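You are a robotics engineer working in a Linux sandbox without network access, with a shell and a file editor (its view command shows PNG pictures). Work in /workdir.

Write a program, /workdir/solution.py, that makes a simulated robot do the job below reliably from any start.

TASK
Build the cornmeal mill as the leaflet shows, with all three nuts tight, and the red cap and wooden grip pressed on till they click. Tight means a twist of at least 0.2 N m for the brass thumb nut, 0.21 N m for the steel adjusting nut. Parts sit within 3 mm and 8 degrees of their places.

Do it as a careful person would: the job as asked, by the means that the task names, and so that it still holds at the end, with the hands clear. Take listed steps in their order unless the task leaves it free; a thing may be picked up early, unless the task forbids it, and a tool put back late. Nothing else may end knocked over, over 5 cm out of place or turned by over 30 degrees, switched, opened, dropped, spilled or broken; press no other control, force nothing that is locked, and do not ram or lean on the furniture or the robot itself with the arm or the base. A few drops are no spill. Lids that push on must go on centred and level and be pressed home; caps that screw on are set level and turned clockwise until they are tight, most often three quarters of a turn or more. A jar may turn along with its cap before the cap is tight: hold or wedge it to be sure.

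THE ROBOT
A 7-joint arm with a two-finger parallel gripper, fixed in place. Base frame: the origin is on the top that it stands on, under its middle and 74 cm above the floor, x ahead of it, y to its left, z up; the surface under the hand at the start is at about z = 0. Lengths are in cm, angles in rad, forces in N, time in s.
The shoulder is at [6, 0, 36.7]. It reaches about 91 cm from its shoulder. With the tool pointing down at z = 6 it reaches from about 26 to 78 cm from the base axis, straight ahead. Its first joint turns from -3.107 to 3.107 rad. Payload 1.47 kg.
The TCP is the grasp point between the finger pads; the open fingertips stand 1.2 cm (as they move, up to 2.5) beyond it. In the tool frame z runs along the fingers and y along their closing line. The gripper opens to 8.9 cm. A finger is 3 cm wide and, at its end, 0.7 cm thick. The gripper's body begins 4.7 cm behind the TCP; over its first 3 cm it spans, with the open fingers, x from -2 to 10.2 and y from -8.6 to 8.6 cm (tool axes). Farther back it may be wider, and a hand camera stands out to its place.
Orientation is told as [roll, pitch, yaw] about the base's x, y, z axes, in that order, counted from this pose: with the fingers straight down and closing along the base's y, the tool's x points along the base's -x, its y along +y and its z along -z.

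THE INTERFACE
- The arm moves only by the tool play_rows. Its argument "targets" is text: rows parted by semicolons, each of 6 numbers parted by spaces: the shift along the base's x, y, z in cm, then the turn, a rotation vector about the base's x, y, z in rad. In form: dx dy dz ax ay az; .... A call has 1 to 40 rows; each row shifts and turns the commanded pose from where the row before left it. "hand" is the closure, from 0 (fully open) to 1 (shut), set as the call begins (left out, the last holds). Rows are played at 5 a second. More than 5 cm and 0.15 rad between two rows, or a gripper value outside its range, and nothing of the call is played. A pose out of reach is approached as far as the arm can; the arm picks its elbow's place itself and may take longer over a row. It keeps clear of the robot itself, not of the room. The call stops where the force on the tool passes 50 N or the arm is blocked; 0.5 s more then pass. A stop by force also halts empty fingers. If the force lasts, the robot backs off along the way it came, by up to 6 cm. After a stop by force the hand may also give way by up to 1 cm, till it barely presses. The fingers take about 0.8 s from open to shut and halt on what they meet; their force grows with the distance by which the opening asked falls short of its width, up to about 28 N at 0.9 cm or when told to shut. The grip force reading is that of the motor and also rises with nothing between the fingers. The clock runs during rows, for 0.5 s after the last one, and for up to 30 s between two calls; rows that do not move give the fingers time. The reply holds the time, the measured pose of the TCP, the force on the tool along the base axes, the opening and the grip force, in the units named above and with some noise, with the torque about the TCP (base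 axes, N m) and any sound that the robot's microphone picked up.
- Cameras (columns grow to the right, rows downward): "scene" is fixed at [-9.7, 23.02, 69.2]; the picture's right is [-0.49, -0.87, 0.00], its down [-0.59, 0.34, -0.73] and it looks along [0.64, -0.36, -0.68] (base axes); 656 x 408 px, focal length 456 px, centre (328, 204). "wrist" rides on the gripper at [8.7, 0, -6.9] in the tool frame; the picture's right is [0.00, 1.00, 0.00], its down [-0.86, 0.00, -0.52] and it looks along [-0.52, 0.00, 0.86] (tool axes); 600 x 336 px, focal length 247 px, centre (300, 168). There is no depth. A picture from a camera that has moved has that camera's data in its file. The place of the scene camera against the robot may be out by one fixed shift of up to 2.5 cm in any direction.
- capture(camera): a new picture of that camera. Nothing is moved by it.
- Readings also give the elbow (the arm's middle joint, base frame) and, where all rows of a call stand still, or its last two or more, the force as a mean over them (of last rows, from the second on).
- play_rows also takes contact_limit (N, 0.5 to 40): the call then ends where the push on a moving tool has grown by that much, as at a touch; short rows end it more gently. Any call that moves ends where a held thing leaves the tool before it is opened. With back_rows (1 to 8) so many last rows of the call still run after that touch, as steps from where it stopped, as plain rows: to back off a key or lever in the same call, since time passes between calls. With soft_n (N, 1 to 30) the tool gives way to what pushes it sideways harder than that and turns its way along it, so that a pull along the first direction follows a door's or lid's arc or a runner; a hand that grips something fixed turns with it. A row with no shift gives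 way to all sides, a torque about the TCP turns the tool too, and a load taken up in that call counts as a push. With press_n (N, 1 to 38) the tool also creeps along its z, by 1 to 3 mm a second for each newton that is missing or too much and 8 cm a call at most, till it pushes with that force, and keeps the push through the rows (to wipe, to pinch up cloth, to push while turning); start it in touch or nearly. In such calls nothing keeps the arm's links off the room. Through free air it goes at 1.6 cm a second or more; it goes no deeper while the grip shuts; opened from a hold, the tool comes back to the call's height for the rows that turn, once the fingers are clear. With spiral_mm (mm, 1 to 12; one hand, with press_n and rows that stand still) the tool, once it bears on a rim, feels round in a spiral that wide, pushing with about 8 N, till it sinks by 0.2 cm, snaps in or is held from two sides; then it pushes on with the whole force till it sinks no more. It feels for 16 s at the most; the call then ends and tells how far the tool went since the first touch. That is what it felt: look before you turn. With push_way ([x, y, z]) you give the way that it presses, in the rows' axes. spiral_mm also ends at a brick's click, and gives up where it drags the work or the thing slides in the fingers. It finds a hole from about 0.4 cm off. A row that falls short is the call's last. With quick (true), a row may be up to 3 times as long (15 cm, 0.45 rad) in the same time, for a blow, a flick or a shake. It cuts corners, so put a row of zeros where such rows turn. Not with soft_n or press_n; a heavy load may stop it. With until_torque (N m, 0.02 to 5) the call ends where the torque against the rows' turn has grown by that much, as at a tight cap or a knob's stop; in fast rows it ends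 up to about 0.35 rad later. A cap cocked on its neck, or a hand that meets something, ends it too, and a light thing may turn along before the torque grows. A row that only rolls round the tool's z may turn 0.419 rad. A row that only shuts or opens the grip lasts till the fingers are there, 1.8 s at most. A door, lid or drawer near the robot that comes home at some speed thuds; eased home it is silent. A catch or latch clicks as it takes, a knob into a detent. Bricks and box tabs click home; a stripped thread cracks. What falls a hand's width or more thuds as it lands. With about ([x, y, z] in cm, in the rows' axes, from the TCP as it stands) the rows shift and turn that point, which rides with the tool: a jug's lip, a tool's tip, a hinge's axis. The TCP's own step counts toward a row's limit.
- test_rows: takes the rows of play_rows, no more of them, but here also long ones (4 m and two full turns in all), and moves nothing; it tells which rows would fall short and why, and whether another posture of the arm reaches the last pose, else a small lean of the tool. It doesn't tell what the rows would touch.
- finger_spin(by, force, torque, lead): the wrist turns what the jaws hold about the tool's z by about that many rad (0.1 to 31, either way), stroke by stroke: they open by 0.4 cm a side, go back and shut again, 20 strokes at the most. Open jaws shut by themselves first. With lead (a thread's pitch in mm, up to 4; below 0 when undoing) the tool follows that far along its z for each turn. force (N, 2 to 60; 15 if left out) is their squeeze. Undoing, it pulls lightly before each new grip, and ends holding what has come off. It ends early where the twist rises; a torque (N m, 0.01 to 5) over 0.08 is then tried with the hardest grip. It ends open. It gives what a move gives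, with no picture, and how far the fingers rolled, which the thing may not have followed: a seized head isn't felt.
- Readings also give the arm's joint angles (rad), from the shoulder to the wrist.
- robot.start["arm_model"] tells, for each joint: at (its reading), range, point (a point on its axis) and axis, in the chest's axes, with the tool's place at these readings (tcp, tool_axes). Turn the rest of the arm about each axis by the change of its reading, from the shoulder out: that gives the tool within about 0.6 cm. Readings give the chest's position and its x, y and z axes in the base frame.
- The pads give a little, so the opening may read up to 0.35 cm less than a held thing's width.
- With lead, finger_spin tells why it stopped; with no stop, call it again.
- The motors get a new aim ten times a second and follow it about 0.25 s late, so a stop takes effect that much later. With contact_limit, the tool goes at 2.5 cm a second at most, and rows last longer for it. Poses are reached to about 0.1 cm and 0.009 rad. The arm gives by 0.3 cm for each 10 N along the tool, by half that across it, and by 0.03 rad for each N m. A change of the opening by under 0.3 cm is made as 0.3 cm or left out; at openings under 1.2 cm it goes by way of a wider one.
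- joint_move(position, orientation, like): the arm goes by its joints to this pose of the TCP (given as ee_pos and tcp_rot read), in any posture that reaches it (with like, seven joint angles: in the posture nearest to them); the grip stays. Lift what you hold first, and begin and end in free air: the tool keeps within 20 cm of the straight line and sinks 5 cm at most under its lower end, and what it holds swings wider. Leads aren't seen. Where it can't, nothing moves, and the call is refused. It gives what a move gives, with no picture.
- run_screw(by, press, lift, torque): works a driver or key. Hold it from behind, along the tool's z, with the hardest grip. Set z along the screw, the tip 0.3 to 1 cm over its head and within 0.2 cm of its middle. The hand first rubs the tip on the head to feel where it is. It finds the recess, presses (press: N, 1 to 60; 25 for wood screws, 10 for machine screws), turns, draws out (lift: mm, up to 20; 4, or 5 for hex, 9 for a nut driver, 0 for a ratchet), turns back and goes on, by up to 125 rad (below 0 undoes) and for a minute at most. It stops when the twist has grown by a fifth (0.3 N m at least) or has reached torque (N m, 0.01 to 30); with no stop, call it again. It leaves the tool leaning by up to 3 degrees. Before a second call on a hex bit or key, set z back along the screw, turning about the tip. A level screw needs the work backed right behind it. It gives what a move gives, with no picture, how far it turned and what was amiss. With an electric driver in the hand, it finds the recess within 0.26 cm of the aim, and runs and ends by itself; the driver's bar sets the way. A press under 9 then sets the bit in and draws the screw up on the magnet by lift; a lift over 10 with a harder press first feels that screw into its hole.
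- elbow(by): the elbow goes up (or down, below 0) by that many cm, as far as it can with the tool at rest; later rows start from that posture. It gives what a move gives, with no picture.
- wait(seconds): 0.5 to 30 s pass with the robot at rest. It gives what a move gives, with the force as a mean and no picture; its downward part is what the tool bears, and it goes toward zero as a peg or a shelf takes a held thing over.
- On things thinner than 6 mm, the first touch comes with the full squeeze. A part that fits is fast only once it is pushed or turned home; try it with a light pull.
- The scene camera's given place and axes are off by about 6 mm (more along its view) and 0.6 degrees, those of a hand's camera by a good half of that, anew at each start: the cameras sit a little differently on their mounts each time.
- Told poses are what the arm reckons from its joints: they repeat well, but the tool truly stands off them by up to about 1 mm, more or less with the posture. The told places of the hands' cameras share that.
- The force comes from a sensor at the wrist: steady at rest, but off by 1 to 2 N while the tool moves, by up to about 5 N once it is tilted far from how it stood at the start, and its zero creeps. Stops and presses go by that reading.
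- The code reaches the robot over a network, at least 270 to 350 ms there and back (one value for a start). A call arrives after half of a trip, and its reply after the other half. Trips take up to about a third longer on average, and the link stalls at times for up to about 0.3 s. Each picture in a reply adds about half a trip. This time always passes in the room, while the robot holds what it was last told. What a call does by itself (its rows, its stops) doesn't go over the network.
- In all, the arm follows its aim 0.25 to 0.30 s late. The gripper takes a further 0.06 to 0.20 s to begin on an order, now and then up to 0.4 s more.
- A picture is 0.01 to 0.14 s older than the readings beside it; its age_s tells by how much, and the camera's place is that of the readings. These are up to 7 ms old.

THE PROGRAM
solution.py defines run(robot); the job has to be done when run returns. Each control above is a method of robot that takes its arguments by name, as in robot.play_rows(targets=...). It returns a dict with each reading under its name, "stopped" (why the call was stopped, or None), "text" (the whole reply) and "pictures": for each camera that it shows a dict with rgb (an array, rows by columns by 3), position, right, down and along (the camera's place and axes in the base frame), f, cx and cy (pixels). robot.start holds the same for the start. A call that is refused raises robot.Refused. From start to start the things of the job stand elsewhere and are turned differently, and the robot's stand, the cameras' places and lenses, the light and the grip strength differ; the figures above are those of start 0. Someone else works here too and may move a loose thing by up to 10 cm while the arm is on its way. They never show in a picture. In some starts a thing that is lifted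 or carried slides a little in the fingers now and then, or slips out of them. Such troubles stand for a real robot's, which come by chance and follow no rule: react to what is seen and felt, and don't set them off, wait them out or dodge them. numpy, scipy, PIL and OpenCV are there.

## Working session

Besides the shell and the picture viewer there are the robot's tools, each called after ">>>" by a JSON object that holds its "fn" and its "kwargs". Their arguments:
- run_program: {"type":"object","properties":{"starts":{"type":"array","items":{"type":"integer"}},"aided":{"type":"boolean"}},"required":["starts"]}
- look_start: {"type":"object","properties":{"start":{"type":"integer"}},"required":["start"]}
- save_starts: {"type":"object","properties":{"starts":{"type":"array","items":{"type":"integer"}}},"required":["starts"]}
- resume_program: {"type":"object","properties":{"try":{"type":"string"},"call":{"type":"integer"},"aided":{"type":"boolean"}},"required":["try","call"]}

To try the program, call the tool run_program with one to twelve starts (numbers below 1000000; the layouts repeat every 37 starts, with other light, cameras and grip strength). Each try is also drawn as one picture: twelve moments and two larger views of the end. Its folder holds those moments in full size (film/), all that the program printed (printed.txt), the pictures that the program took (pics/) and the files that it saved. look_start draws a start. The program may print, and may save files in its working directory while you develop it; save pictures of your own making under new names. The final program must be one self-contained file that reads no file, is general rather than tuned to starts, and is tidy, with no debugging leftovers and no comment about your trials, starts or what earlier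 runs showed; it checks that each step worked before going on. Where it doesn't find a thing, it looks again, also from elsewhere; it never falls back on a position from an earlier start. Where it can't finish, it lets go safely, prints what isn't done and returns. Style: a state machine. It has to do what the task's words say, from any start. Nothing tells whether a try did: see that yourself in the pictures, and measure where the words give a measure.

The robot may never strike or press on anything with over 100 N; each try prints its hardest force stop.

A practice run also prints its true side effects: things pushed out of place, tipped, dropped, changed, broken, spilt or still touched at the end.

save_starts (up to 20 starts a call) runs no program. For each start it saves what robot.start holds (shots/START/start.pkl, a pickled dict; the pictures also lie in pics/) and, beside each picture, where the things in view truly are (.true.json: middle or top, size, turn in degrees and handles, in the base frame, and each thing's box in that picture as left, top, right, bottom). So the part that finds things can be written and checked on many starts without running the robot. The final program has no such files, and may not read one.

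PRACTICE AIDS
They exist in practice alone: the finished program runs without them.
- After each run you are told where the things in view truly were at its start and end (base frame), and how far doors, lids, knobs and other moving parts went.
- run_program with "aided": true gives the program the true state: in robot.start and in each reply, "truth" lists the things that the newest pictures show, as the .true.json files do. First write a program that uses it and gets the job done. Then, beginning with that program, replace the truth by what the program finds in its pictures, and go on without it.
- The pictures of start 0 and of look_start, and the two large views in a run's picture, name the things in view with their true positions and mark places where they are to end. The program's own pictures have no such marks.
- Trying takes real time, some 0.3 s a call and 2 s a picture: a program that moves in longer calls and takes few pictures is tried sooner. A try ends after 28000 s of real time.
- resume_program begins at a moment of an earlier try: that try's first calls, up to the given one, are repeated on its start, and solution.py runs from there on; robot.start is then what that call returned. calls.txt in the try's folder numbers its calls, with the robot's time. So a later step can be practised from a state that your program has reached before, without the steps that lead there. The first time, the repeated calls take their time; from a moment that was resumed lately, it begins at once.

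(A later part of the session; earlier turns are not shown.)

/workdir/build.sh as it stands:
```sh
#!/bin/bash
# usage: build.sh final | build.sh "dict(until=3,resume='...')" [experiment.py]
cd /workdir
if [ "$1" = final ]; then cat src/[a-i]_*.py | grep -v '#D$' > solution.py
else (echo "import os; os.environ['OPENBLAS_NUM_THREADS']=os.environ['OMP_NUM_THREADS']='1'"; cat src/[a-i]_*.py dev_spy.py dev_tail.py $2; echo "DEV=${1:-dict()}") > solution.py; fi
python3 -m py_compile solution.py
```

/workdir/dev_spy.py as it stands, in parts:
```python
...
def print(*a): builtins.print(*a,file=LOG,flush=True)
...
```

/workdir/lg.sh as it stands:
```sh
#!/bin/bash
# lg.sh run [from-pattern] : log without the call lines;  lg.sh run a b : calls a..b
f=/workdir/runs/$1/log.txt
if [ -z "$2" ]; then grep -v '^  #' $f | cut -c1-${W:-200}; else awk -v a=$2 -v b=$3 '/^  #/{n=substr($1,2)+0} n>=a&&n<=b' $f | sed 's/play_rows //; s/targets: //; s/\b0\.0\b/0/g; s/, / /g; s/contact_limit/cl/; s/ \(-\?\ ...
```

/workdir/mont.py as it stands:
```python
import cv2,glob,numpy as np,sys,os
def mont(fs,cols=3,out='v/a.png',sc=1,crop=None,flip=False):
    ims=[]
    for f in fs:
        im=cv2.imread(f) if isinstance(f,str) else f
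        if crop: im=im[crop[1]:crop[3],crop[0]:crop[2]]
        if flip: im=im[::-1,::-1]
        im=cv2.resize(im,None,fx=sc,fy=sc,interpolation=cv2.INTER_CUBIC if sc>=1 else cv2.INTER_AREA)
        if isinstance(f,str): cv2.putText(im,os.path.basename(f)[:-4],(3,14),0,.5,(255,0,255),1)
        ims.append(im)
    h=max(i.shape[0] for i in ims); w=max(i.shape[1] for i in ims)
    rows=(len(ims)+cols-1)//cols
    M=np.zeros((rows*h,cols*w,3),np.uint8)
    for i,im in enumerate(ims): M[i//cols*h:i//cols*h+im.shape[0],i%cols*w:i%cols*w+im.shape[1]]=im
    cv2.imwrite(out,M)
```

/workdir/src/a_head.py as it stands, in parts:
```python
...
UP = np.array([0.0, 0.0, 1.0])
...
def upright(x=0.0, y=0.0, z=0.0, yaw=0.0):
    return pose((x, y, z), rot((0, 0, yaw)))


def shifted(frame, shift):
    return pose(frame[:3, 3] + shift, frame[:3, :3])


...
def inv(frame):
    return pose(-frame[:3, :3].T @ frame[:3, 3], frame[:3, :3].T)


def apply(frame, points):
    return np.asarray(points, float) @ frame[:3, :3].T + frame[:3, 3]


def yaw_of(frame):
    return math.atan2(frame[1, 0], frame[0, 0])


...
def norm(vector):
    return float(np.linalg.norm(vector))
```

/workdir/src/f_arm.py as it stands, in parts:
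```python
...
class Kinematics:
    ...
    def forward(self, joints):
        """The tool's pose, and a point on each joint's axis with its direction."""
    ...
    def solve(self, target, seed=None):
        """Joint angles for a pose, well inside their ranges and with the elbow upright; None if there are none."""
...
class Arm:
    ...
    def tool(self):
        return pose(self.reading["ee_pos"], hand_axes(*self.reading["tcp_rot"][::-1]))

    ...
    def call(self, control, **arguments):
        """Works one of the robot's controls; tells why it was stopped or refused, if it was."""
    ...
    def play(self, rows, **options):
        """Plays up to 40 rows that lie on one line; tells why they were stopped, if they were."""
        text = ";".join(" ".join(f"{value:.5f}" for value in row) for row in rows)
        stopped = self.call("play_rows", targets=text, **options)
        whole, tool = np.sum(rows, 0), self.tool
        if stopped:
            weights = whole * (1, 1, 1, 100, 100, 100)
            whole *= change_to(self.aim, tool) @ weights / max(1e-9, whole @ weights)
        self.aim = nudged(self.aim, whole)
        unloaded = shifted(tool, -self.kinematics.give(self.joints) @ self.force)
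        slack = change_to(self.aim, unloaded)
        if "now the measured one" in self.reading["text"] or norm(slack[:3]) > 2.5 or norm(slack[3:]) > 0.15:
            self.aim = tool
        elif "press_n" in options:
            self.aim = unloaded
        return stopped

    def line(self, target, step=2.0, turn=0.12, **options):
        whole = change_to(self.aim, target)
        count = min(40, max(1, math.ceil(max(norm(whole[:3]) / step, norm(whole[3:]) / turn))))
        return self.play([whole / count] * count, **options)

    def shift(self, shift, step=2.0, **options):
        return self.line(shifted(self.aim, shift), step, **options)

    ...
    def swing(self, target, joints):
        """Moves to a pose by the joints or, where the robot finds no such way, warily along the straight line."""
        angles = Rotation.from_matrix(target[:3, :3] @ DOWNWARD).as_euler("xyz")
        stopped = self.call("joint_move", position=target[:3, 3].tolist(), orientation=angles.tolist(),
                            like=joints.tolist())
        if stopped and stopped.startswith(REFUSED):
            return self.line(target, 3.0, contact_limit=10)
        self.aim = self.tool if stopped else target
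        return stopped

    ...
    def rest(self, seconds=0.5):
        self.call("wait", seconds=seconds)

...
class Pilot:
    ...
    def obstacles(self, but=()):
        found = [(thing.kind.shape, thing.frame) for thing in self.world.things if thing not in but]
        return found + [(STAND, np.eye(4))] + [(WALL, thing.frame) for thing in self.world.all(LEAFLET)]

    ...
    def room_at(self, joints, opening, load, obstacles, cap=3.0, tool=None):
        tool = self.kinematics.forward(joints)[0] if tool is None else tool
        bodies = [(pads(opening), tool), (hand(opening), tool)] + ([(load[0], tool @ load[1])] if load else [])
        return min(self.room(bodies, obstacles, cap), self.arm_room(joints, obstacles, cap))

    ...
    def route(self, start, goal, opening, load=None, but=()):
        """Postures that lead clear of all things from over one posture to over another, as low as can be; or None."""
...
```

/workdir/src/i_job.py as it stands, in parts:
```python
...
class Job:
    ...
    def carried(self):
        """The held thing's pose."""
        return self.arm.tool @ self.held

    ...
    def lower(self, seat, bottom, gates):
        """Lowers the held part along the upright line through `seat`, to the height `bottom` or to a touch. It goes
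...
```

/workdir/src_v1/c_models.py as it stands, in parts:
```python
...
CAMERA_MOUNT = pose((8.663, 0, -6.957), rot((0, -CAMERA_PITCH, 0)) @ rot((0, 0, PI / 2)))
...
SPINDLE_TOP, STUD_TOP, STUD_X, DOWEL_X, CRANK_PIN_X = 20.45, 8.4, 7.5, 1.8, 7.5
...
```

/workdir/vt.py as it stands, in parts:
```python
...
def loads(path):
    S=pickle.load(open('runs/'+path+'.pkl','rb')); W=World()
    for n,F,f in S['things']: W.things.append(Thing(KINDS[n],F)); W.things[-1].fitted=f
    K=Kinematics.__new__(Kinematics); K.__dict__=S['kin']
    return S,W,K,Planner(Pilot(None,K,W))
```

>>> {"fn": "run_program", "kwargs": {"starts": [0], "aided": true}}

```text
start 0: the program ran to its end; ended at 988 s after 503 calls; force stops 0; side effects: none; picture: runs/034_start0/film.png
truly, at the start (base frame, cm): cornmeal mill base middle [55.3, -7.3, 10.3], turned -55.0 degrees; meal scoop box middle [36.2, 0.3, 1.8], turned -46.0 degrees; steel dowel middle [39.4, 24.1, 2.2], turned -46.0 degrees; steel dowel middle [42.9, 20.5, 2.2], turned -46.0 degrees; lower grinding burr middle [34.0, 18.2, 1.3], turned -46.0 degrees; bronze bearing middle [39.3, 12.8, 0.9], turned -46.0 degrees; upper grinding burr middle [48.2, 11.5, 4.7], turned -46.0 degrees; green burr housing middle [80.3, -18.0, 3.3], turned -45.0 degrees; cream hopper middle [78.3, -30.9, 2.5], turned -45.0 degrees; green crank middle [65.8, -34.1, 2.2], turned 146.0 degrees; black spacer middle [23.3, 8.4, 0.9], turned -46.0 degrees; brass thumb nut middle [28.3, 13.3, 1.3], turned -46.0 degrees; brass thumb nut middle [33.2, 8.3, 1.3], turned -46.0 degrees; steel adjusting nut middle [26.3, 2.4, 1.1], turned 155.0 degrees; red spindle cap middle [63.3, -25.8, 1.3], turned -45.0 degrees; wooden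 crank grip middle [69.3, -21.2, 2.8], turned -45.0 degrees
truly, at the end (base frame, cm): cornmeal mill base middle [55.3, -7.3, 10.3], turned -55.0 degrees; meal scoop box middle [53.9, -8.2, 2.6], turned -55.0 degrees; upper grinding burr middle [56.8, -6.3, 12.4], turned -127.0 degrees; green burr housing middle [56.8, -6.3, 9.1], turned -55.0 degrees; cream hopper middle [78.3, -30.9, 2.5], turned -45.0 degrees; green crank middle [65.8, -34.1, 2.2], turned 146.0 degrees; black spacer middle [23.3, 8.4, 0.9], turned -46.0 degrees; brass thumb nut middle [35.3, 16.7, 1.3], turned -46.0 degrees; brass thumb nut middle [33.1, 8.2, 1.3], turned -46.0 degrees; steel adjusting nut middle [26.3, 2.4, 1.1], turned 155.0 degrees; red spindle cap middle [63.3, -25.8, 1.3], turned -45.0 degrees; wooden crank grip middle [69.3, -21.2, 2.8], turned -45.0 degrees; speckled enamel tray middle [36.7, 10.4, 0.8], turned -46.0 degrees
```

```bash
cd /workdir; ./lg.sh 034_start0 | grep -v '^saved\|^== ' | cut -c1-150 | tail -130
```

```text
held 0.65 [ 0.09   0.    -0.022] [0. 0. 0.]
track 0.61 0.62 [0.009 0.085 0.005]
base 0.83 [ 0.005  0.034 -0.011] [ 0.    -0.    -0.001]
true hold ('meal scoop box', array([ 0.02, -0.02,  0.12]), 0)
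pushed -0.10460456077544224
check 0.6 [ 0.104  0.111  0.028 -0.001 -0.007  0.   ] 0.0
confirm dowel rack 0.62 [0.096 0.009 0.   ] 0.001
confirm dowel rack 0.66 [-0.007  0.004  0.   ] 0.0
held 0.42 [-0.12  -0.004  0.02 ] [-0.001  0.004 -0.003]
track 0.27 0.3 [0.628 1.394 0.008]
base 0.82 [ 0.02  -0.026 -0.027] [ 0.  0. -0.]
true hold ('steel dowel', array([0.08, 0.01, 0.02]), 1)
lowered [ 0.007 -0.052  0.92 ] [ 1.4  1.5 11. ]
lowered [ 0.007 -0.052  0.92 ] [ 1.4  1.5 11. ]
lowered [ 0.007 -0.052  0.92 ] [ 1.4  1.5 11. ]
true hold ('steel dowel', array([ 0.08, -0.02,  0.06]), 2)
pressed 0 [0.078 0.026 0.026] [-8.4  1.6 42.2]
confirm dowel rack 0.82 [-0.026 -0.003 -0.   ] -0.002
confirm dowel rack 0.82 [ 0.049  0.02  -0.   ] 0.001
held 0.36 [-0.022 -0.004 -0.013] [-0.001 -0.002  0.001]
track 0.32 0.32 [-0.006 -0.066  0.008]
base 0.88 [ 0.036 -0.012 -0.023] [ 0.002  0.    -0.001]
true hold ('steel dowel', array([ 0.09, -0.07,  0.01]), 1)
lowered [-0.079  0.109  1.022] [ 0.1  0.6 13.4]
lowered [-0.079  0.109  1.022] [ 0.1  0.6 13.4]
lowered [-0.079  0.109  1.022] [ 0.1  0.6 13.4]
true hold ('steel dowel', array([ 0.09, -0.12,  0.06]), 1)
pressed 0 [ 0.08  -0.142  0.081] [-5.3 -3.6 41.6]
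confirm lower burr 0.8 [0.07  0.014 0.   ] 0.001
confirm lower burr 0.8 [-0.001  0.02   0.   ] 0.001
held 0.8 [ 0.042  0.006 -0.048] [ 0.004  0.002 -0.005]
track 0.66 0.85 [-0.252  0.325  0.008]
base 0.75 [ 0.008 -0.005 -0.005] [ 0.     0.    -0.001]
true hold ('lower grinding burr', array([ 0.09, -0.01, -0.07]), 1)
lowered [ 0.059 -0.025  1.608] [ 0.9  0.1 -2.6]
track 0.65 0.64 [-0.056  0.049  0.005]
lowered [-0.011 -0.045  1.658] [ 0.4 -0.2 -2.3]
lowered [ 0.001 -0.038  0.113] [ 1.3 -0.2 -1.6]
true hold ('lower grinding burr', array([ 0.04,  0.03, -0.08]), 1)
check 0.81 [-0.032 -0.027 -0.085 -0.001  0.    -0.007] -0.028
confirm bearing 0.88 [0.054 0.091 0.   ] -0.0
confirm bearing 0.85 [0.002 0.016 0.   ] -0.0
held 0.76 [ 0.063 -0.003 -0.021] [-0.     0.002 -0.002]
track 0.78 0.79 [-0.194  0.145 -0.012]
base 0.84 [0.02  0.055 0.019] [-0. -0. -0.]
true hold ('bronze bearing', array([ 0.05, -0.03,  0.12]), 0)
lowered [ 0.045 -0.032  2.56 ] [-0.7  0.3  0.2]
track 0.44 0.45 [-0.241  0.269 -0.003]
lowered [ 0.041 -0.034  2.56 ] [-0.3  0.2 -0.3]
lowered [ 0.049 -0.039  2.543] [0.7 0.  0.1]
lowered [ 0.031 -0.037  2.548] [ 0.   0.  -0.2]
track 0.44 0.46 [-0.24   0.264 -0.002]
lowered [ 0.031 -0.037  2.548] [ 0.1 -0.1 -0.3]
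lowered [ 0.036 -0.032  2.534] [ 0.3 -0.1 -0.2]
insert: the bearing does not go on
check 0.62 [-0.044 -0.192  0.02  -0.     0.001 -0.   ] 0.262
confirm upper burr 0.64 [ 0.029 -0.002 -0.   ] 0.045
confirm upper burr 0.67 [ 0.013  0.006 -0.   ] 0.046
held 0.55 [-0.029 -0.01   0.002] [-0.005  0.     0.011]
track 0.6 0.64 [-0.123  0.237  0.009]
base 0.74 [-0.001  0.056  0.011] [ 0. -0. -0.]
true hold ('upper grinding burr', array([ 0.07, -0.02,  0.02]), 0)
lowered [ 0.059 -0.005  3.845] [ 0.1 -0.1 -3. ]
track 0.62 0.66 [-0.262  0.496  0.01 ]
lowered [ 0.028 -0.03   3.855] [ 1.5 -1.6 -3.7]
lowered [0.158 0.052 3.77 ] [-3.2  0.9  6.1]
lowered [ 0.063 -0.034  3.749] [ 0.3 -0.6 -2.5]
track 0.63 0.66 [-0.278  0.477  0.008]
lowered [ 0.078 -0.027  3.749] [-0.1 -0.2 -3.6]
lowered [0.202 0.045 3.667] [4.6 1.3 0.9]
insert: the upper burr does not go on
track 0.35 0.61 [ 0.295 -0.011  0.041]
base 0.72 [-0.002  0.05   0.007] [ 0.     0.    -0.001]
true hold ('upper grinding burr', array([ 0.04, -0.06, -0.13]), 1)
lowered [ 0.105 -0.026  3.894] [ 0.  -0.1 -2.9]
track 0.63 0.64 [-0.09   0.136  0.001]
lowered [ 0.115 -0.026  3.894] [ 0.1 -0.1 -3.4]
lowered [0.204 0.054 3.798] [ 0.5 -0.8 -1.8]
lowered [0.09  0.033 3.817] [ 0.  -0.4 -2.9]
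track 0.63 0.64 [-0.122  0.096 -0.005]
lowered [0.06  0.023 3.827] [ 0.7 -0.3 -3.6]
lowered [0.089 0.086 0.059] [ 0.2  0.  -2.3]
true hold ('upper grinding burr', array([ 0.04, -0.05, -0.07]), 1)
check 0.76 [-0.01   0.019 -0.079  0.012  0.004 -0.009] 0.05
confirm housing 0.73 [ 0.039 -0.1    0.   ] -0.006
confirm housing 0.73 [ 0.002 -0.033 -0.   ] -0.001
held 0.76 [ 0.002 -0.024 -0.004] [-0.005  0.002  0.003]
track 0.75 0.75 [-0.042 -0.001 -0.006]
base 0.78 [ 0.012 -0.021  0.008] [ 0.  0. -0.]
true hold ('green burr housing', array([ 0.12, -0.01, -0.04]), 0)
lowered [ 0.047 -0.027  0.066] [ 0.2  0.2 -1.9]
lowered [ 0.047 -0.027  0.066] [ 0.2  0.2 -1.9]
lowered [ 0.047 -0.027  0.066] [ 0.2  0.2 -1.9]
true hold ('green burr housing', array([ 0.1 ,  0.02, -0.06]), 0)
check 0.78 [ 0.025 -0.01  -0.01   0.005  0.001 -0.001] 3.141
confirm thumb nut 0.84 [ 0.062 -0.009  0.   ] -0.0
confirm thumb nut 0.77 [ 0.003  0.02  -0.   ] 0.0
held 0.57 [ 0.007 -0.007 -0.037] [-0.002  0.002 -0.001]
aim: there is no clear way
aim: there is no clear way
true hold ('brass thumb nut', array([0.07, 0.07, 0.06]), 0)
track 0.6 0.61 [-0.017  0.01   0.011]
relocate 0.73 [ 0.004  0.032  0.    -0.     0.    -0.001]
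confirm thumb nut 0.61 [-0.014  0.012 -0.   ] 0.0
confirm thumb nut 0.0 [-0.054  0.116 -0.   ] -0.0
approach: the thumb nut is not where it was
confirm thumb nut 0.82 [ 0.066  0.006 -0.   ] 0.0
confirm thumb nut 0.79 [-0.002  0.003 -0.   ] 0.0
held 0.61 [-0.034 -0.009  0.005] [-0.003  0.003 -0.001]
aim: there is no clear way
aim: there is no clear way
true hold ('brass thumb nut', array([ 0.12, -0.02, -0.03]), 0)
track 0.67 0.67 [-0.021  0.041  0.012]
relocate 0.75 [-0.017  0.004  0.    -0.    -0.     0.   ]
confirm thumb nut 0.84 [-0.101 -0.028 -0.   ] -0.0
confirm thumb nut 0.79 [ 0.001  0.004 -0.   ] 0.0
held 0.59 [-0.001 -0.005  0.012] [-0.002 -0.     0.001]
aim: there is no clear way
aim: there is no clear way
true hold ('brass thumb nut', array([0.13, 0.02, 0.05]), 0)
track 0.63 0.64 [-0.003  0.021  0.012]
relocate 0.73 [ 0.002  0.001  0.    -0.    -0.    -0.   ]
confirm thumb nut 0.77 [-0.025 -0.039 -0.   ] 0.0
confirm thumb nut 0.82 [ 0.039 -0.005 -0.   ] 0.0
held 0.7 [-0.084 -0.001  0.017] [-0.     0.003 -0.002]
aim: there is no clear way
aim: there is no clear way
track 0.72 0.73 [-0.021  0.039  0.013]
Not done: thumb nut, thumb nut, hopper, crank, spacer, adjusting nut, wooden grip, red cap.
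cpu 68
```

```bash
cd /workdir; grep -n '== insert bearing\|== check bearing\|== insert upper\|== check upper\|== aim thumb' runs/034_start0/log.txt | head; awk '/== insert bearing/,/== check bearing/' runs/034_start0/log.txt | sed 's/play_rows //; s/targets: //; s/\b0\.0\b/0/g; s/, / /g; s/contact_limit/cl/' | cut -c1-330
```

```text
359:== insert bearing
390:== check bearing
427:== insert upper burr
465:== insert upper burr
492:== check upper burr
577:== aim thumb nut
583:== aim thumb nut
647:== aim thumb nut
653:== aim thumb nut
702:== aim thumb nut
== insert bearing
saved 260 cpu 35
true hold ('bronze bearing' array([ 0.05 -0.03  0.12]) 0)
  #261 t478.4 {(3 [0 0 -1.2 0 0 0]) cl: 5} -> [56.49 -6.65 23.91] [-0.003 0.599 -2.016] F [0 0.1 -0.4] M [-0.04 0.01 0] o 2.2 27.9    || bearing[56.7 -6.3 21.3] y-86 t0 z20.8
  #262 t481.5 {(11 [0 0 -0.8 0 0 0]) cl: 3.5} -> [56.48 -6.62 23.13] [-0.003 0.599 -2.016] F [0 0 -0.6] M [0 -0.01 0.02] o 2.2 27.7    || bearing[56.7 -6.3 20.5] y-86 t0 z20.1
  #263 t486.9 {(26 [0 0 -11.7 0 0 0]) cl: 5} -> [56.5 -6.66 13.62] [-0.003 0.6 -2.016] F [-0.7 0.3 0.2] M [0 -0.01 0.03] o 2.2 28.0  stopped in row 23: the force on the tool changed by as much as was asked; the commanded pose now lies on the row's line as far along as the tool got  || bearing[56.8 -6.3 11.0] y-91 t2 z10.5
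lowered [ 0.045 -0.032  2.56 ] [-0.7  0.3  0.2]
  #264 t488.2 wait {seconds: 0.5} -> [56.5 -6.66 13.62] [-0.004 0.599 -2.016] F [-0.3 0.2 -0.3] M [0 -0.02 0.02] o 2.2 27.9    
  #265 capture
track 0.44 0.45 [-0.241  0.269 -0.003]
lowered [ 0.041 -0.034  2.56 ] [-0.3  0.2 -0.3]
  #266 t496.1 {(2 [0 0 0 0 0 0]) press_n: 6 spiral_mm: 3 push_way: [0 0 -1]} -> [56.46 -6.67 13.6] [0.012 0.607 -2.007] F [0.7 0 0.1] M [0.01 -0.09 0.05] o 2.16 28.1  stopped in row 2: it sank and bears again or is held from two sides; the commanded pose is now the measured one the tool went since the first touch: [-0.03 -0.01 -
lowered [ 0.049 -0.039  2.543] [0.7 0.  0.1]
  #267 t497.6 {(3 [0 0 0.5 0 0 0])} -> [56.46 -6.66 13.6] [0.009 0.604 -2.011] F [5.7 -1.2 -11.1] M [-0.06 -0.14 0.01] o 2.16 27.6    
  #268 t498.8 {(2 [-0.005 0.049 -0.497 -0.003 0.014 0.001])} -> [56.49 -6.65 13.61] [0 0.595 -2.016] F [0 -0.2 -0.6] M [0 -0.02 0] o 2.16 27.6    
  #269 t500.1 {(5 [0 0 -2.242 0 0 0]) cl: 5} -> [56.49 -6.65 13.61] [-0.002 0.595 -2.016] F [0 0 -0.2] M [0.03 -0.01 0.02] o 2.16 27.9  stopped in row 2: the force on the tool changed by as much as was asked; the commanded pose now lies on the row's line as far along as the tool got  
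lowered [ 0.031 -0.037  2.548] [ 0.   0.  -0.2]
  #270 t501.4 wait {seconds: 0.5} -> [56.49 -6.65 13.61] [-0.002 0.595 -2.016] F [0.1 -0.1 -0.3] M [0.03 -0.01 0.02] o 2.16 28.4    
  #271 capture
track 0.44 0.46 [-0.24   0.264 -0.002]
lowered [ 0.031 -0.037  2.548] [ 0.1 -0.1 -0.3]
  #272 t509.8 {(2 [0 0 0 0 0 0]) press_n: 6 spiral_mm: 5 push_way: [0 0 -1]} -> [56.47 -6.68 13.59] [0.001 0.609 -2.014] F [0.3 -0.1 -0.2] M [0.04 -0.06 0.03] o 2.16 27.8  stopped in row 2: it sank and bears again or is held from two sides; the commanded pose is now the measured one the tool went since the first touch: [-0.02 -0
lowered [ 0.036 -0.032  2.534] [ 0.3 -0.1 -0.2]
  #273 t511.2 {(3 [0 0 0.5 0 0 0])} -> [56.47 -6.67 13.59] [0.002 0.606 -2.016] F [5.3 -1.2 -11.5] M [-0.05 -0.13 0.01] o 2.16 27.2    
insert: the bearing does not go on
== recover bearing
saved 273 cpu 35
  #274 t512.8 {(23 [0 0 11.448 0 0 0]) cl: 8} -> [56.5 -6.69 14.97] [0.002 0.606 -2.016] F [0.4 -0.3 -1.4] M [-0.02 -0.01 -0.01] o 2.16 28.5  stopped in row 4: the force on the tool changed by as much as was asked; the commanded pose now lies on the row's line as far along as the tool got  || bearing[56.8 -6.3 12.4] y-93 t1 z11.
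  #275 t514.9 {(4 [0 0 0 0 0 0]) hand: 0.6067415730337079} -> [56.5 -6.69 14.96] [0.002 0.606 -2.016] F [0.1 -0.1 -0.7] M [0.04 -0.01 0.02] o 3.48 0    
  #276 t516.5 {(4 [0.015 -0.024 2.5 -0.003 0.001 -0.003])} -> [56.47 -6.73 17.41] [0.002 0.606 -2.016] F [-0.1 -0.1 -0.9] M [0.06 -0.03 0.01] o 3.48 0.1    
  #277 t518.5 {(3 [0 0 3.0 0 0 0]) cl: 8} -> [56.48 -6.66 20.38] [0.002 0.606 -2.016] F [-0.3 0 -0.7] M [0.02 -0.05 -0.01] o 3.48 0.1    
== check bearing
```

```bash
cd /workdir; cat > sec.sh <<'E'
#!/bin/bash
# sec.sh run from-pattern to-pattern
awk "/$2/{f=1} f{print} f&&/$3/{exit}" /workdir/runs/$1/log.txt | grep -v '^saved\|capture$\| wait ' | sed 's/play_rows //; s/targets: //; s/\b0\.0\b/0/g; s/, / /g; s/contact_limit/cl/; s/ \(-\?\)0\./ \1./g; s/\[\(-\?\)0\./[\1./g; s/ 0 0 0\]/]/g; s/the force on the tool changed by as much as was asked; the commanded pose now lies on the row.s line as far along as the tool got/touch/; s/the commanded pose is now the measured one//; s/stopped in //; s/  */ /g; s/push_way: [^]]*\]//' | cut -c1-${W:-240}
E
chmod +x sec.sh; ./sec.sh 034_start0 '== grasp upper' '== check upper'
```

```text
== grasp upper burr
 #289 t534.3 {(1 [.056 .019 0 0 0 .038])} -> [48.46 10.26 12.41] [0 .501 -1.26] F [-.2 .1 -.5] M [.01 .02 0] o 3.76 0 
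 #290 t537.8 {(13 [0 0 -3.752]) cl: 5} -> [48.53 10.31 8.58] [0 .501 -1.262] F [-.4 .2 -.4] M [-.01 -.03 -.01] o 3.76 0 
 #291 t539.9 {(4 [0 0 0]) hand: 1.0} -> [48.53 10.31 8.6] [0 .501 -1.262] F [-.1 -.1 -.4] M [.05 -.1 -.02] o 2.28 28.1 
held .55 [-.029 -.01 .002] [-.005 . .011]
 #294 t543.7 {(6 [0 0 3.0])} -> [48.51 10.32 11.61] [0 .499 -1.262] F [-.1 0 -4.2] M [-.02 .01 0] o 2.28 27.9 || burr[48.2 11.5 7.8] y-46 t0 z3.4
== aim upper burr
 #295 t546.2 {(7 [.069 .024 20.997 -.001 -.001 .001])} -> [48.55 10.29 32.6] [-.004 .499 -1.262] F [-.1 .1 -4.3] M [-.02 .01 .02] o 2.28 28.0 || burr[48.2 11.5 28.8] y-46 t0 z24.4
 #296 t548.0 joint_move {like: [-.33 -.14 -.03 2.31 .6 .8 -1.43]} -> [52.34 -9.8 32.59] [0 .499 -2.463] F [-.1 .1 -4.0] M [-.04 -.01 .01] o 2.28 28.0 [-.248 -.141 -.108 2.304 .59 .799 -1.419] || burr[53.4 -9.1 28.8] y-115 t0 z24.4
 #297 t549.0 {(1 [0 0 -2.464 0 -0 0])} -> [52.32 -9.81 30.23] [0 .499 -2.463] F [.1 .1 -3.9] M [-.05 .02 .02] o 2.28 27.5 || burr[53.4 -9.1 26.4] y-115 t0 z22.0
track .6 .64 [-.123 .237 .009]
base .74 [-.001 .056 .011] [ . -. -.]
 #300 t552.9 {(5 [3.374 2.782 .011 0 0 -0])} -> [55.68 -6.93 30.16] [0 .499 -2.463] F [-.1 0 -4.0] M [-.03 -.02 0] o 2.28 27.6 || burr[56.7 -6.2 26.3] y-115 t0 z22.0
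== insert upper burr
true hold ('upper grinding burr' array([ .07 -.02 .02]) 0)
 #301 t554.4 {(3 [0 0 -1.2]) cl: 5} -> [55.61 -6.97 28.89] [0 .499 -2.463] F [0 .1 -3.9] M [-.05 0 .02] o 2.28 27.7 || burr[56.6 -6.2 25.1] y-115 t0 z20.7
 #302 t557.2 {(10 [0 0 -.8]) cl: 3.5} -> [55.66 -6.95 28.08] [0 .499 -2.463] F [.2 .1 -3.7] M [-.06 .04 .02] o 2.28 28.0 || burr[56.7 -6.2 24.3] y-115 t0 z20.0
 #303 t562.2 {(25 [0 0 -10.82]) cl: 5} -> [55.74 -6.98 20.15] [0 .499 -2.463] F [.1 -.1 -3.0] M [-.04 0 .01] o 2.28 28.0 row 21: touch || bearing[56.8 -6.3 12.3] y-93 t0 z11.9; burr[56.8 -6.3 16.3] y-115 t0 z12.0
lowered [ .059 -.005 3.845] [ .1 -.1 -3. ]
track .62 .66 [-.262 .496 .01 ]
lowered [ .028 -.03 3.855] [ 1.5 -1.6 -3.7]
 #306 t581.6 {(2 [0 0 0]) press_n: 6 spiral_mm: 3 } -> [55.87 -7.19 20.05] [-.017 .518 -2.393] F [-3.2 .9 6.1] M [.06 .11 .07] o 2.28 27.7 the tool went since the first touch: [.14 -.2 -.11] || bearing[56.8 -6.3 12.3] y-93 t1 z11.8; burr[56
lowered [.158 .052 3.77 ] [-3.2 .9 6.1]
 #307 t583.2 {(3 [0 0 .5])} -> [55.88 -7.18 20.05] [-.016 .513 -2.395] F [-1.8 .8 -4.1] M [-.07 .03 .03] o 2.28 27.9 
 #308 t584.6 {(2 [-.21 .214 -.193 -.023 .004 -.078])} -> [55.74 -6.95 20.08] [.007 .496 -2.464] F [.4 -.4 -1.9] M [-.05 -.01 .01] o 2.28 27.9 || burr[56.7 -6.3 16.3] y-117 t1 z11.9
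 #309 t585.9 {(7 [0 0 -2.734]) cl: 5} -> [55.75 -6.95 20.06] [.005 .494 -2.466] F [.3 -.6 -2.5] M [-.08 0 .01] o 2.28 27.2 row 2: touch || bearing[56.8 -6.3 12.3] y-94 t1 z11.8; burr[56.7 -6.3 16.3] y-118 t1 z11.9
lowered [ .063 -.034 3.749] [ .3 -.6 -2.5]
track .63 .66 [-.278 .477 .008]
lowered [ .078 -.027 3.749] [-.1 -.2 -3.6]
 #312 t605.3 {(2 [0 0 0]) press_n: 6 spiral_mm: 5 } -> [55.76 -7.0 19.95] [.005 .516 -2.451] F [4.6 1.3 .9] M [-.01 -.03 0] o 2.24 28.0 the tool went since the first touch: [-.06 -.05 -.09] || bearing[56.8 -6.3 12.2] y-95 t0 z11.8; burr[56.
lowered [.202 .045 3.667] [4.6 1.3 .9]
 #313 t606.7 {(3 [0 0 .5])} -> [55.71 -6.97 20.05] [.005 .513 -2.452] F [8.5 .9 -6.7] M [-.05 -.13 -.05] o 2.24 27.8 || burr[56.7 -6.3 16.3] y-125 t0 z12.0
insert: the upper burr does not go on
== recover upper burr
 #314 t611.7 {(21 [0 0 10.076]) cl: 8} -> [55.52 -7.14 30.38] [.002 .51 -2.454] F [.1 0 -4.0] M [-.04 .04 .02] o 2.2 27.7 || burr[56.7 -6.3 7.1] y125 t0 z6.2; burr[56.6 -6.4 26.6] y-126 t4 z22.0
== aim upper burr
 #315 t612.9 {(1 [-.039 -.046 2.75 -.003 .005 0])} -> [55.44 -7.19 33.05] [.002 .51 -2.454] F [-.1 .2 -4.3] M [-.06 0 0] o 2.2 28.3 || burr[56.5 -6.4 29.2] y-126 t4 z24.7
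 #316 t614.1 joint_move {like: [-.33 -.15 -.03 2.3 .6 .82 -1.42]} -> [52.27 -9.78 33.14] [.005 .501 -2.459] F [-.2 .1 -3.8] M [-.06 .02 .01] o 2.2 27.5 [-.257 -.152 -.099 2.302 .583 .808 -1.41] || burr[53.4 -9.0 29.3] y-126 t3 z24.8
 #317 t615.1 {(1 [0 0 -3.0 0 -0 0])} -> [52.36 -9.78 30.17] [.005 .499 -2.459] F [-.1 -.2 -4.6] M [.01 -.01 .01] o 2.2 27.5 || burr[53.5 -9.0 26.3] y-126 t3 z21.8
track .35 .61 [ .295 -.011 .041]
base .72 [-.002 .05 .007] [ . . -.001]
 #320 t618.9 {(5 [3.435 2.824 -.09 -.026 .032 -.001])} -> [55.74 -6.96 30.01] [.001 .465 -2.461] F [0 .1 -3.8] M [-.05 .02 .01] o 2.2 28.2 || burr[56.7 -6.3 26.1] y-126 t1 z21.7
== insert upper burr
true hold ('upper grinding burr' array([ .04 -.06 -.13]) 1)
 #321 t620.4 {(3 [0 0 -1.2]) cl: 5} -> [55.77 -6.99 28.84] [.001 .465 -2.459] F [0 .1 -3.7] M [-.07 .03 .01] o 2.2 27.1 || burr[56.8 -6.3 25.0] y-126 t1 z20.6
 #322 t623.2 {(10 [0 0 -.8]) cl: 3.5} -> [55.78 -6.96 28.01] [.001 .465 -2.459] F [.1 0 -3.9] M [-.04 .03 .02] o 2.2 28.1 || burr[56.8 -6.3 24.1] y-126 t1 z19.7
 #323 t628.2 {(25 [0 0 -10.82]) cl: 5} -> [55.8 -6.99 20.09] [.001 .465 -2.461] F [0 -.1 -2.9] M [-.01 .04 .03] o 2.2 27.9 row 21: touch || bearing[56.8 -6.3 12.2] y-95 t1 z11.8; burr[56.8 -6.3 16.2] y-126 t1 z11.8
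lowered [ .105 -.026 3.894] [ . -.1 -2.9]
track .63 .64 [-.09 .136 .001]
lowered [ .115 -.026 3.894] [ .1 -.1 -3.4]
 #326 t645.9 {(2 [0 0 0]) press_n: 6 spiral_mm: 3 } -> [55.84 -6.98 19.98] [-.009 .476 -2.508] F [.5 -.8 -1.8] M [-.03 -.03 .02] o 2.2 27.8 row 2: it sank and bears again or is held from two sides; the tool went since the first touch: [.01 
lowered [.204 .054 3.798] [ .5 -.8 -1.8]
 #327 t647.3 {(3 [0 0 .5])} -> [55.88 -6.97 20.49] [-.01 .476 -2.508] F [.1 -.2 -4.0] M [-.02 .02 .02] o 2.2 27.6 || burr[56.8 -6.3 16.6] y-129 t1 z12.3
 #328 t648.4 {(1 [-.107 .045 .031 -.017 .008 .041])} -> [55.84 -6.94 20.52] [-.002 .462 -2.463] F [1.3 .5 -3.5] M [.04 -.06 .03] o 2.2 27.7 || burr[56.8 -6.3 16.7] y-126 t1 z12.3
 #329 t649.9 {(8 [0 0 -3.278]) cl: 5} -> [55.83 -6.91 20.02] [-.001 .459 -2.464] F [0 -.4 -2.9] M [-.02 .01 .02] o 2.2 27.5 row 4: touch || burr[56.7 -6.3 16.1] y-126 t1 z11.8
lowered [.09 .033 3.817] [ . -.4 -2.9]
track .63 .64 [-.122 .096 -.005]
lowered [.06 .023 3.827] [ .7 -.3 -3.6]
 #332 t669.4 {(2 [0 0 0]) press_n: 6 spiral_mm: 5 } -> [55.9 -7.05 16.25] [-.028 .467 -2.476] F [.2 0 -2.3] M [-.02 .01 .03] o 2.2 27.8 row 2: it sank and bears again or is held from two sides; the tool went since the first touch: [.05 -.1 
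lowered [.089 .086 .059] [ .2 . -2.3]
== release upper burr
true hold ('upper grinding burr' array([ .04 -.05 -.07]) 1)
 #333 t671.2 {(4 [0 0 0]) hand: .5842696629213483} -> [55.9 -7.05 16.24] [-.029 .467 -2.476] F [.1 -.1 -.2] M [-.01 0 .03] o 3.68 0 || burr[56.8 -6.3 12.4] y-127 t0 z8.1
 #334 t672.9 {(4 [.024 -.062 2.499])} -> [55.99 -7.1 18.73] [-.028 .467 -2.476] F [0 -.1 -.3] M [0 -.01 .03] o 3.72 0 
== check upper burr
```

```bash
cd /workdir; export OMP_NUM_THREADS=1 OPENBLAS_NUM_THREADS=1; ./sec.sh 034_start0 '== choose thumb' '== park thumb' | cut -c1-200; ls runs/034_start0/*.pkl | tr '\n' ' ' | sed 's/runs.034_start0.//g'
```

```text
== choose thumb nut
== approach thumb nut
 #373 t744.9 {(4 [0 0 0]) hand: .5730337078651686} -> [56.54 -5.74 21.7] [0 .598 1.922] F [.2 .1 -.1] M [-.02 0 -.04] o 3.8 0 
 #374 t746.3 {(2 [.014 .018 5.562 0 -0 -.002])} -> [56.52 -5.74 27.27] [-.002 .597 1.922] F [.2 0 -.1] M [-.01 0 -.03] o 3.8 0 
 #375 t748.3 joint_move {like: [.54 -.72 -0 2.81 -0 1.06 1.59]} -> [28.04 13.24 27.29] [-.003 .001 2.093] F [0 -.1 -.1] M [0 0 .02] o 3.8 .1 [.515 -.73 .026 2.813 .017 1.052 1.574] 
 #376 t750.4 {(6 [.013 .008 -17.97])} -> [28.11 13.22 9.28] [0 -.002 2.093] F [.2 .2 0] M [-.04 .04 .02] o 3.8 .1 
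confirm thumb nut .84 [ .062 -.009 . ] -0
 #379 t754.7 {(5 [.062 -.009 -4.0]) cl: 5} -> [28.16 13.19 5.35] [-.002 -.002 2.093] F [.1 .1 -.3] M [-.03 .01 .02] o 3.8 .1 
confirm thumb nut .77 [ .003 .02 -. ] 0
== grasp thumb nut
 #382 t757.5 {(1 [.002 .007 0])} -> [28.15 13.17 5.34] [-.002 -.002 2.093] F [.1 .2 -.2] M [-.04 .02 .02] o 3.8 .1 
 #383 t759.8 {(7 [0 0 -2.0]) cl: 5} -> [28.16 13.23 3.32] [-.002 -.002 2.093] F [.1 -.1 -.1] M [0 0 .01] o 3.8 .1 
 #384 t761.8 {(4 [0 0 0]) hand: 1.0} -> [28.15 13.23 3.33] [-.002 -.002 2.093] F [.4 -.1 .2] M [.02 0 .01] o 2.52 28.1 
held .57 [ .007 -.007 -.037] [-.002 .002 -.001]
 #387 t765.7 {(6 [0 0 3.0])} -> [28.13 13.24 6.3] [-.002 -.002 2.093] F [.2 0 -.9] M [-.01 .02 .01] o 2.52 27.8 || nut[28.2 13.3 4.3] y-46 t0 z3.4
== aim thumb nut
aim: there is no clear way
== recover thumb nut
 #388 t769.6 {(4 [0 0 2.0]) cl: 8} -> [28.17 13.22 8.31] [-.002 -.002 2.093] F [.2 0 -.8] M [-.01 .01 .01] o 2.52 28.2 || nut[28.3 13.3 6.3] y-46 t0 z5.4
== aim thumb nut
aim: there is no clear way
== recover thumb nut
 #389 t773.6 {(4 [0 0 2.0]) cl: 8} -> [28.14 13.22 10.32] [-.002 -.002 2.093] F [.2 0 -.8] M [0 .02 .02] o 2.52 28.1 || nut[28.2 13.3 8.3] y-46 t0 z7.4
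== park thumb nut
st_102.pkl st_110.pkl st_120.pkl st_144.pkl st_159.pkl st_166.pkl st_176.pkl st_200.pkl st_215.pkl st_226.pkl st_238.pkl st_254.pkl st_260.pkl st_273.pkl st_280.pkl st_294.pkl st_300.pkl st_313.pkl st_314.pkl st_320.pkl st_337.pkl st_352.pkl st_359.pkl st_372.pkl st_387.pkl st_388.pkl st_407.pkl st_416.pkl st_429.pkl st_430.pkl st_449.pkl st_462.pkl st_463.pkl st_482.pkl st_495.pkl st_496.pkl st_52.pkl st_87.pkl survey.pkl 
```

```bash
cd /workdir; export OMP_NUM_THREADS=1 OPENBLAS_NUM_THREADS=1; cat > d1.py <<'E'
from vt import *
S,W,K,P=loads('034_start0/st_387')
th=W.things[S['thing']]; g,poses,then,stroke=S['plan']; held=S['held']; pil=P.pilot
print(stroke, poses[0][:3,3], yaw_of(poses[0]@inv(held)))
frame=shifted(poses[0],UP); tool=frame@inv(held)
back = np.cross(tool[:3, 1], UP); back *= np.sign(back @ (tool[:3, 3] - apply(tool, CAMERA_MOUNT[:3, 3]))) / norm(back)
obs=pil.obstacles((th,)); load=(th.kind.shape,held)
for d in (0,.73,1.73,2.73):
    T=shifted(tool,d*back); q=K.solve(T); print(d,q,pil.room_at(q,2.5,load,obs),pil.route(S['joints'],q,2.5,load,(th,)) is not None)
    for up in (0,1,2,3,5,8,10,12,14,16): print('   ',up,round(pil.room_at(q,2.5,load,obs,3,shifted(T,up*UP)),2),end='')
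    print()
print([round(pil.room_at(S['joints'],2.5,load,obs,3,shifted(K.forward(S['joints'])[0],up*UP)),2) for up in range(0,30,2)])
E
python3 d1.py
```

```text
1.832595714594046 [52.353 -0.119  8.9  ] 2.9629736520477183
0 [-0.445  0.359  0.432  2.265 -0.283  0.566 -2.76 ] 1.0554235790627948 False
    0 1.06    1 1.09    2 1.83    3 1.83    5 2.81    8 2.89    10 3    12 3    14 3    16 3
0.73 [-0.445  0.378  0.432  2.236 -0.292  0.578 -2.757] 0.68046618212137 False
    0 0.68    1 1.09    2 1.46    3 1.45    5 2.3    8 2.63    10 3    12 3    14 3    16 3
1.73 [-0.449  0.405  0.435  2.196 -0.306  0.595 -2.752] 0.287098430092416 False
    0 0.29    1 0.76    2 0.88    3 1.13    5 1.97    8 2.32    10 2.47    12 2.96    14 3    16 3
2.73 [-0.451  0.432  0.438  2.156 -0.319  0.613 -2.748] -0.08299698488610541 False
    0 -0.08    1 -0.05    2 0.08    3 0.46    5 1.51    8 2.19    10 2.42    12 2.96    14 3    16 3
[2.23, 3, 3, 3, 3, 3, 3, 3, 3, 3, 3, 3, 3, 3, 3]
```

```bash
cd /workdir; export OMP_NUM_THREADS=1 OPENBLAS_NUM_THREADS=1; python3 -c "
from vt import *
S,W,K,P=loads('034_start0/st_387'); print(K.limits)"; cat > x2.py <<'E'
def experiment(job):
    arm=job.arm; seat=job.seat
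    def twist(a,down=0.0,n=2):
        F=job.carried(); ax=upright(*F[:2,3])
        T=shifted(ax@upright(yaw=a)@inv(ax)@arm.aim,-down*UP)
        return arm.line(T,1,abs(a)/n)
    arm.shift(-0.1*UP)
    arm.rest()
    for a in (0.2,-0.4,0.4,-0.2):
        twist(a); arm.rest()
    print('go on', job.lower(seat, seat[2,3]-0.3, [SPINDLE_TOP]))
    arm.rest()
E
./build.sh "dict(resume='/workdir/runs/034_start0/st_260.pkl',fresh=1)" x2.py
```

```text
[[-3.054 -2.025 -3.054 -0.052 -3.054 -1.658 -3.054]
 [ 3.054  2.059  3.054  3.159  3.054  3.107  3.054]]
```

>>> {"fn": "resume_program", "kwargs": {"try": "034_start0", "call": 263, "aided": true}}

```text
start 0: the program ran to its end; ended at 504 s after 13 calls; force stops 0; side effects: mill bearing is still touched; picture: runs/035_start0/film.png
truly, at the start (base frame, cm): cornmeal mill base middle [55.3, -7.3, 10.3], turned -55.0 degrees; meal scoop box middle [36.2, 0.3, 1.8], turned -46.0 degrees; steel dowel middle [39.4, 24.1, 2.2], turned -46.0 degrees; steel dowel middle [42.9, 20.5, 2.2], turned -46.0 degrees; lower grinding burr middle [34.0, 18.2, 1.3], turned -46.0 degrees; bronze bearing middle [39.3, 12.8, 0.9], turned -46.0 degrees; upper grinding burr middle [48.2, 11.5, 4.7], turned -46.0 degrees; green burr housing middle [80.3, -18.0, 3.3], turned -45.0 degrees; cream hopper middle [78.3, -30.9, 2.5], turned -45.0 degrees; green crank middle [65.8, -34.1, 2.2], turned 146.0 degrees; black spacer middle [23.3, 8.4, 0.9], turned -46.0 degrees; brass thumb nut middle [28.3, 13.3, 1.3], turned -46.0 degrees; brass thumb nut middle [33.2, 8.3, 1.3], turned -46.0 degrees; steel adjusting nut middle [26.3, 2.4, 1.1], turned 155.0 degrees; red spindle cap middle [63.3, -25.8, 1.3], turned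 -45.0 degrees; wooden crank grip middle [69.3, -21.2, 2.8], turned -45.0 degrees
truly, at the end (base frame, cm): cornmeal mill base middle [55.3, -7.3, 10.3], turned -55.0 degrees; meal scoop box middle [53.9, -8.2, 2.6], turned -55.0 degrees; steel dowel middle [55.8, -4.9, 6.3], turned 50.0 degrees; lower grinding burr middle [56.7, -6.3, 7.1], turned 126.0 degrees; bronze bearing middle [56.8, -6.3, 10.9], turned -91.0 degrees; upper grinding burr middle [48.2, 11.5, 4.7], turned -46.0 degrees; green burr housing middle [80.3, -18.0, 3.3], turned -45.0 degrees; black spacer middle [23.3, 8.4, 0.9], turned -46.0 degrees; brass thumb nut middle [28.3, 13.3, 1.3], turned -46.0 degrees; brass thumb nut middle [33.2, 8.3, 1.3], turned -46.0 degrees; steel adjusting nut middle [26.3, 2.4, 1.1], turned 155.0 degrees; wooden crank grip middle [69.3, -21.2, 2.8], turned -45.0 degrees; mill leaflet middle [74.1, 10.4, 13.3], turned -45.0 degrees; pale yellow enamel tray middle [74.2, -26.2, 0.6], turned -45.0 degrees; speckled enamel tray middle [36.7, 10.4, 0.8], turned -46.0 degrees
```

```bash
cd /workdir; W=260 ./sec.sh 035_start0 '#' 'cpu'; grep ' wait ' runs/035_start0/log.txt | cut -c1-130
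```

```text
 #262 t489.3 {(1 [0 0 -.1])} -> [56.52 -6.67 13.61] [-.002 .599 -2.016] F [1.7 -.5 1.4] M [.03 .01 .04] o 2.2 28.2 
 #264 t492.1 {(3 [.085 -.029 0 0 0 .2])} -> [56.55 -6.7 13.48] [0 .599 -1.81] F [.9 -.4 -.9] M [-.02 -.02 0] o 2.2 27.3 || bearing[56.7 -6.3 10.9] y-80 t2 z10.4
 #266 t494.8 {(3 [-.176 .062 0 0 0 -.4])} -> [56.42 -6.59 13.48] [-.002 .602 -2.215] F [.1 -.4 -.9] M [0 -.02 .02] o 2.2 28.3 || bearing[56.8 -6.3 10.9] y-103 t2 z10.4
 #268 t497.7 {(3 [.184 -.073 0 0 0 .4])} -> [56.56 -6.71 13.47] [.002 .6 -1.812] F [-.4 .1 -.7] M [-.02 -.04 -.02] o 2.2 27.4 || bearing[56.8 -6.3 10.9] y-80 t1 z10.4
 #270 t500.4 {(2 [-.09 .022 0 0 0 -.2])} -> [56.53 -6.67 13.51] [0 .6 -2.009] F [2.1 -.6 -2.2] M [-.05 -.06 .09] o 2.2 28.1 || bearing[56.8 -6.3 10.9] y-91 t2 z10.4
 #272 t503.0 {(5 [-.079 .067 -2.149 -.001 -.001 .002]) cl: 5} -> [56.54 -6.68 13.51] [-.005 .602 -2.017] F [.3 -.2 -.4] M [0 -.07 .01] o 2.2 28.3 row 2: touch 
go on True
cpu 1
  #261 t488.2 wait {seconds: 0.5} -> [56.53, -6.67, 13.61] [-0.003, 0.599, -2.016] F [-0.3, 0.2, -0.3] M [0.0, -0.02, 0.02] o 2.2 
  #263 t490.6 wait {seconds: 0.5} -> [56.52, -6.67, 13.61] [0.0, 0.601, -2.014] F [2.4, -0.7, 1.7] M [0.0, -0.06, 0.02] o 2.2 27.5
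  #265 t493.4 wait {seconds: 0.5} -> [56.57, -6.67, 13.54] [0.0, 0.599, -1.812] F [-0.2, 0.1, -0.7] M [0.0, -0.01, -0.01] o 2.2 27
  #267 t496.1 wait {seconds: 0.5} -> [56.44, -6.59, 13.5] [-0.002, 0.602, -2.211] F [0.0, 0.0, -0.8] M [0.0, -0.02, 0.02] o 2.2 27
  #269 t499.0 wait {seconds: 0.5} -> [56.57, -6.69, 13.49] [0.003, 0.6, -1.812] F [-0.2, 0.1, -0.8] M [0.0, -0.01, 0.0] o 2.2 27.8
  #271 t501.7 wait {seconds: 0.5} -> [56.53, -6.67, 13.51] [-0.002, 0.602, -2.016] F [2.4, -1.0, -1.9] M [-0.01, -0.09, 0.04] o 2.
  #273 t504.3 wait {seconds: 0.5} -> [56.54, -6.68, 13.51] [-0.005, 0.602, -2.017] F [0.1, -0.1, -0.5] M [0.01, -0.04, 0.02] o 2.2
```

```bash
cd /workdir; cat > x2.py <<'E'
def experiment(job):
    arm=job.arm; seat=job.seat
    def wriggle(down,turn=0.14,lim=8):
        about=(job.carried()[:3,3]-arm.tool[:3,3]).tolist()
        rows=[np.array([0,0,-down/8,0,0,s*turn]) for s in (1,1,-1,-1,-1,-1,1,1)]
        text = ";".join(" ".join(f"{value:.5f}" for value in row) for row in rows)
        return arm.call('play_rows',targets=text,about=about,contact_limit=lim)
    for d in (0.3,0.5,0.8):
        print(wriggle(d)); arm.rest()
    arm.aim=arm.tool
    print('go on', job.lower(seat, seat[2,3]-0.3, [SPINDLE_TOP]))
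    arm.rest()
E
./build.sh "dict(resume='/workdir/runs/034_start0/st_260.pkl',fresh=1)" x2.py
```

```text
(no output)
```

>>> {"fn": "resume_program", "kwargs": {"try": "034_start0", "call": 263, "aided": true}}

```text
start 0: the program ran to its end; ended at 503 s after 9 calls; force stops 0; side effects: mill bearing is still touched; picture: runs/036_start0/film.png
truly, at the start (base frame, cm): cornmeal mill base middle [55.3, -7.3, 10.3], turned -55.0 degrees; meal scoop box middle [36.2, 0.3, 1.8], turned -46.0 degrees; steel dowel middle [39.4, 24.1, 2.2], turned -46.0 degrees; steel dowel middle [42.9, 20.5, 2.2], turned -46.0 degrees; lower grinding burr middle [34.0, 18.2, 1.3], turned -46.0 degrees; bronze bearing middle [39.3, 12.8, 0.9], turned -46.0 degrees; upper grinding burr middle [48.2, 11.5, 4.7], turned -46.0 degrees; green burr housing middle [80.3, -18.0, 3.3], turned -45.0 degrees; cream hopper middle [78.3, -30.9, 2.5], turned -45.0 degrees; green crank middle [65.8, -34.1, 2.2], turned 146.0 degrees; black spacer middle [23.3, 8.4, 0.9], turned -46.0 degrees; brass thumb nut middle [28.3, 13.3, 1.3], turned -46.0 degrees; brass thumb nut middle [33.2, 8.3, 1.3], turned -46.0 degrees; steel adjusting nut middle [26.3, 2.4, 1.1], turned 155.0 degrees; red spindle cap middle [63.3, -25.8, 1.3], turned -45.0 degrees; wooden crank grip middle [69.3, -21.2, 2.8], turned -45.0 degrees
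truly, at the end (base frame, cm): cornmeal mill base middle [55.3, -7.3, 10.3], turned -55.0 degrees; meal scoop box middle [53.9, -8.2, 2.6], turned -55.0 degrees; lower grinding burr middle [56.7, -6.3, 7.1], turned 126.0 degrees; bronze bearing middle [56.8, -6.3, 8.5], turned -85.0 degrees; upper grinding burr middle [48.2, 11.5, 4.7], turned -46.0 degrees; green burr housing middle [80.3, -18.0, 3.3], turned -45.0 degrees; black spacer middle [23.3, 8.4, 0.9], turned -46.0 degrees; brass thumb nut middle [28.3, 13.3, 1.3], turned -46.0 degrees; brass thumb nut middle [33.2, 8.3, 1.3], turned -46.0 degrees; steel adjusting nut middle [26.3, 2.4, 1.1], turned 155.0 degrees; wooden crank grip middle [69.3, -21.2, 2.8], turned -45.0 degrees; mill leaflet middle [74.1, 10.4, 13.3], turned -45.0 degrees; pale yellow enamel tray middle [74.2, -26.2, 0.6], turned -45.0 degrees; speckled enamel tray middle [36.7, 10.4, 0.8], turned -46.0 degrees
```

```bash
cd /workdir; W=260 ./sec.sh 036_start0 '#' 'cpu'
```

```text
 #262 t491.3 {(8 [0 0 -.3]) about: [.18647319166763765 .4101351437443359 -3.0917521280958216] cl: 8} -> [56.49 -6.63 11.07] [0 .602 -2.016] F [-.1 -.2 -1.1] M [.04 -.05 .01] o 2.2 28.1 || bearing[56.7 -6.3 8.5] y-86 t0 z8.0
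None
 #264 t495.2 {(8 [0 0 -.5]) about: [.1971257838147622 .40848986637167606 -3.0913090695297694] cl: 8} -> [56.48 -6.61 11.0] [-.002 .6 -2.148] F [-1.1 .9 .3] M [.01 0 .04] o 2.2 27.8 row 8: touch || bearing[56.8 -6.3 8.5] y-94 t0 z8.0
row 8: touch
 #266 t498.2 {(8 [0 0 -.8]) about: [.24363919243771193 .38259964277647196 -3.0913058351100684] cl: 8} -> [56.59 -6.72 11.0] [-.004 .598 -1.941] F [-1.5 1.0 0] M [.04 .01 .01] o 2.2 27.5 row 4: touch || bearing[56.8 -6.4 8.5] y-82 t0 z8.0
row 4: touch
 #268 t501.2 {(4 [-.145 .089 -.239 -.001 -.002 -.074]) cl: 3.5} -> [56.55 -6.67 11.0] [.002 .602 -1.995] F [-.4 .1 -.1] M [.01 -.02 0] o 2.2 27.4 row 4: touch || bearing[56.8 -6.3 8.5] y-85 t0 z8.0
go on True
cpu 0
```

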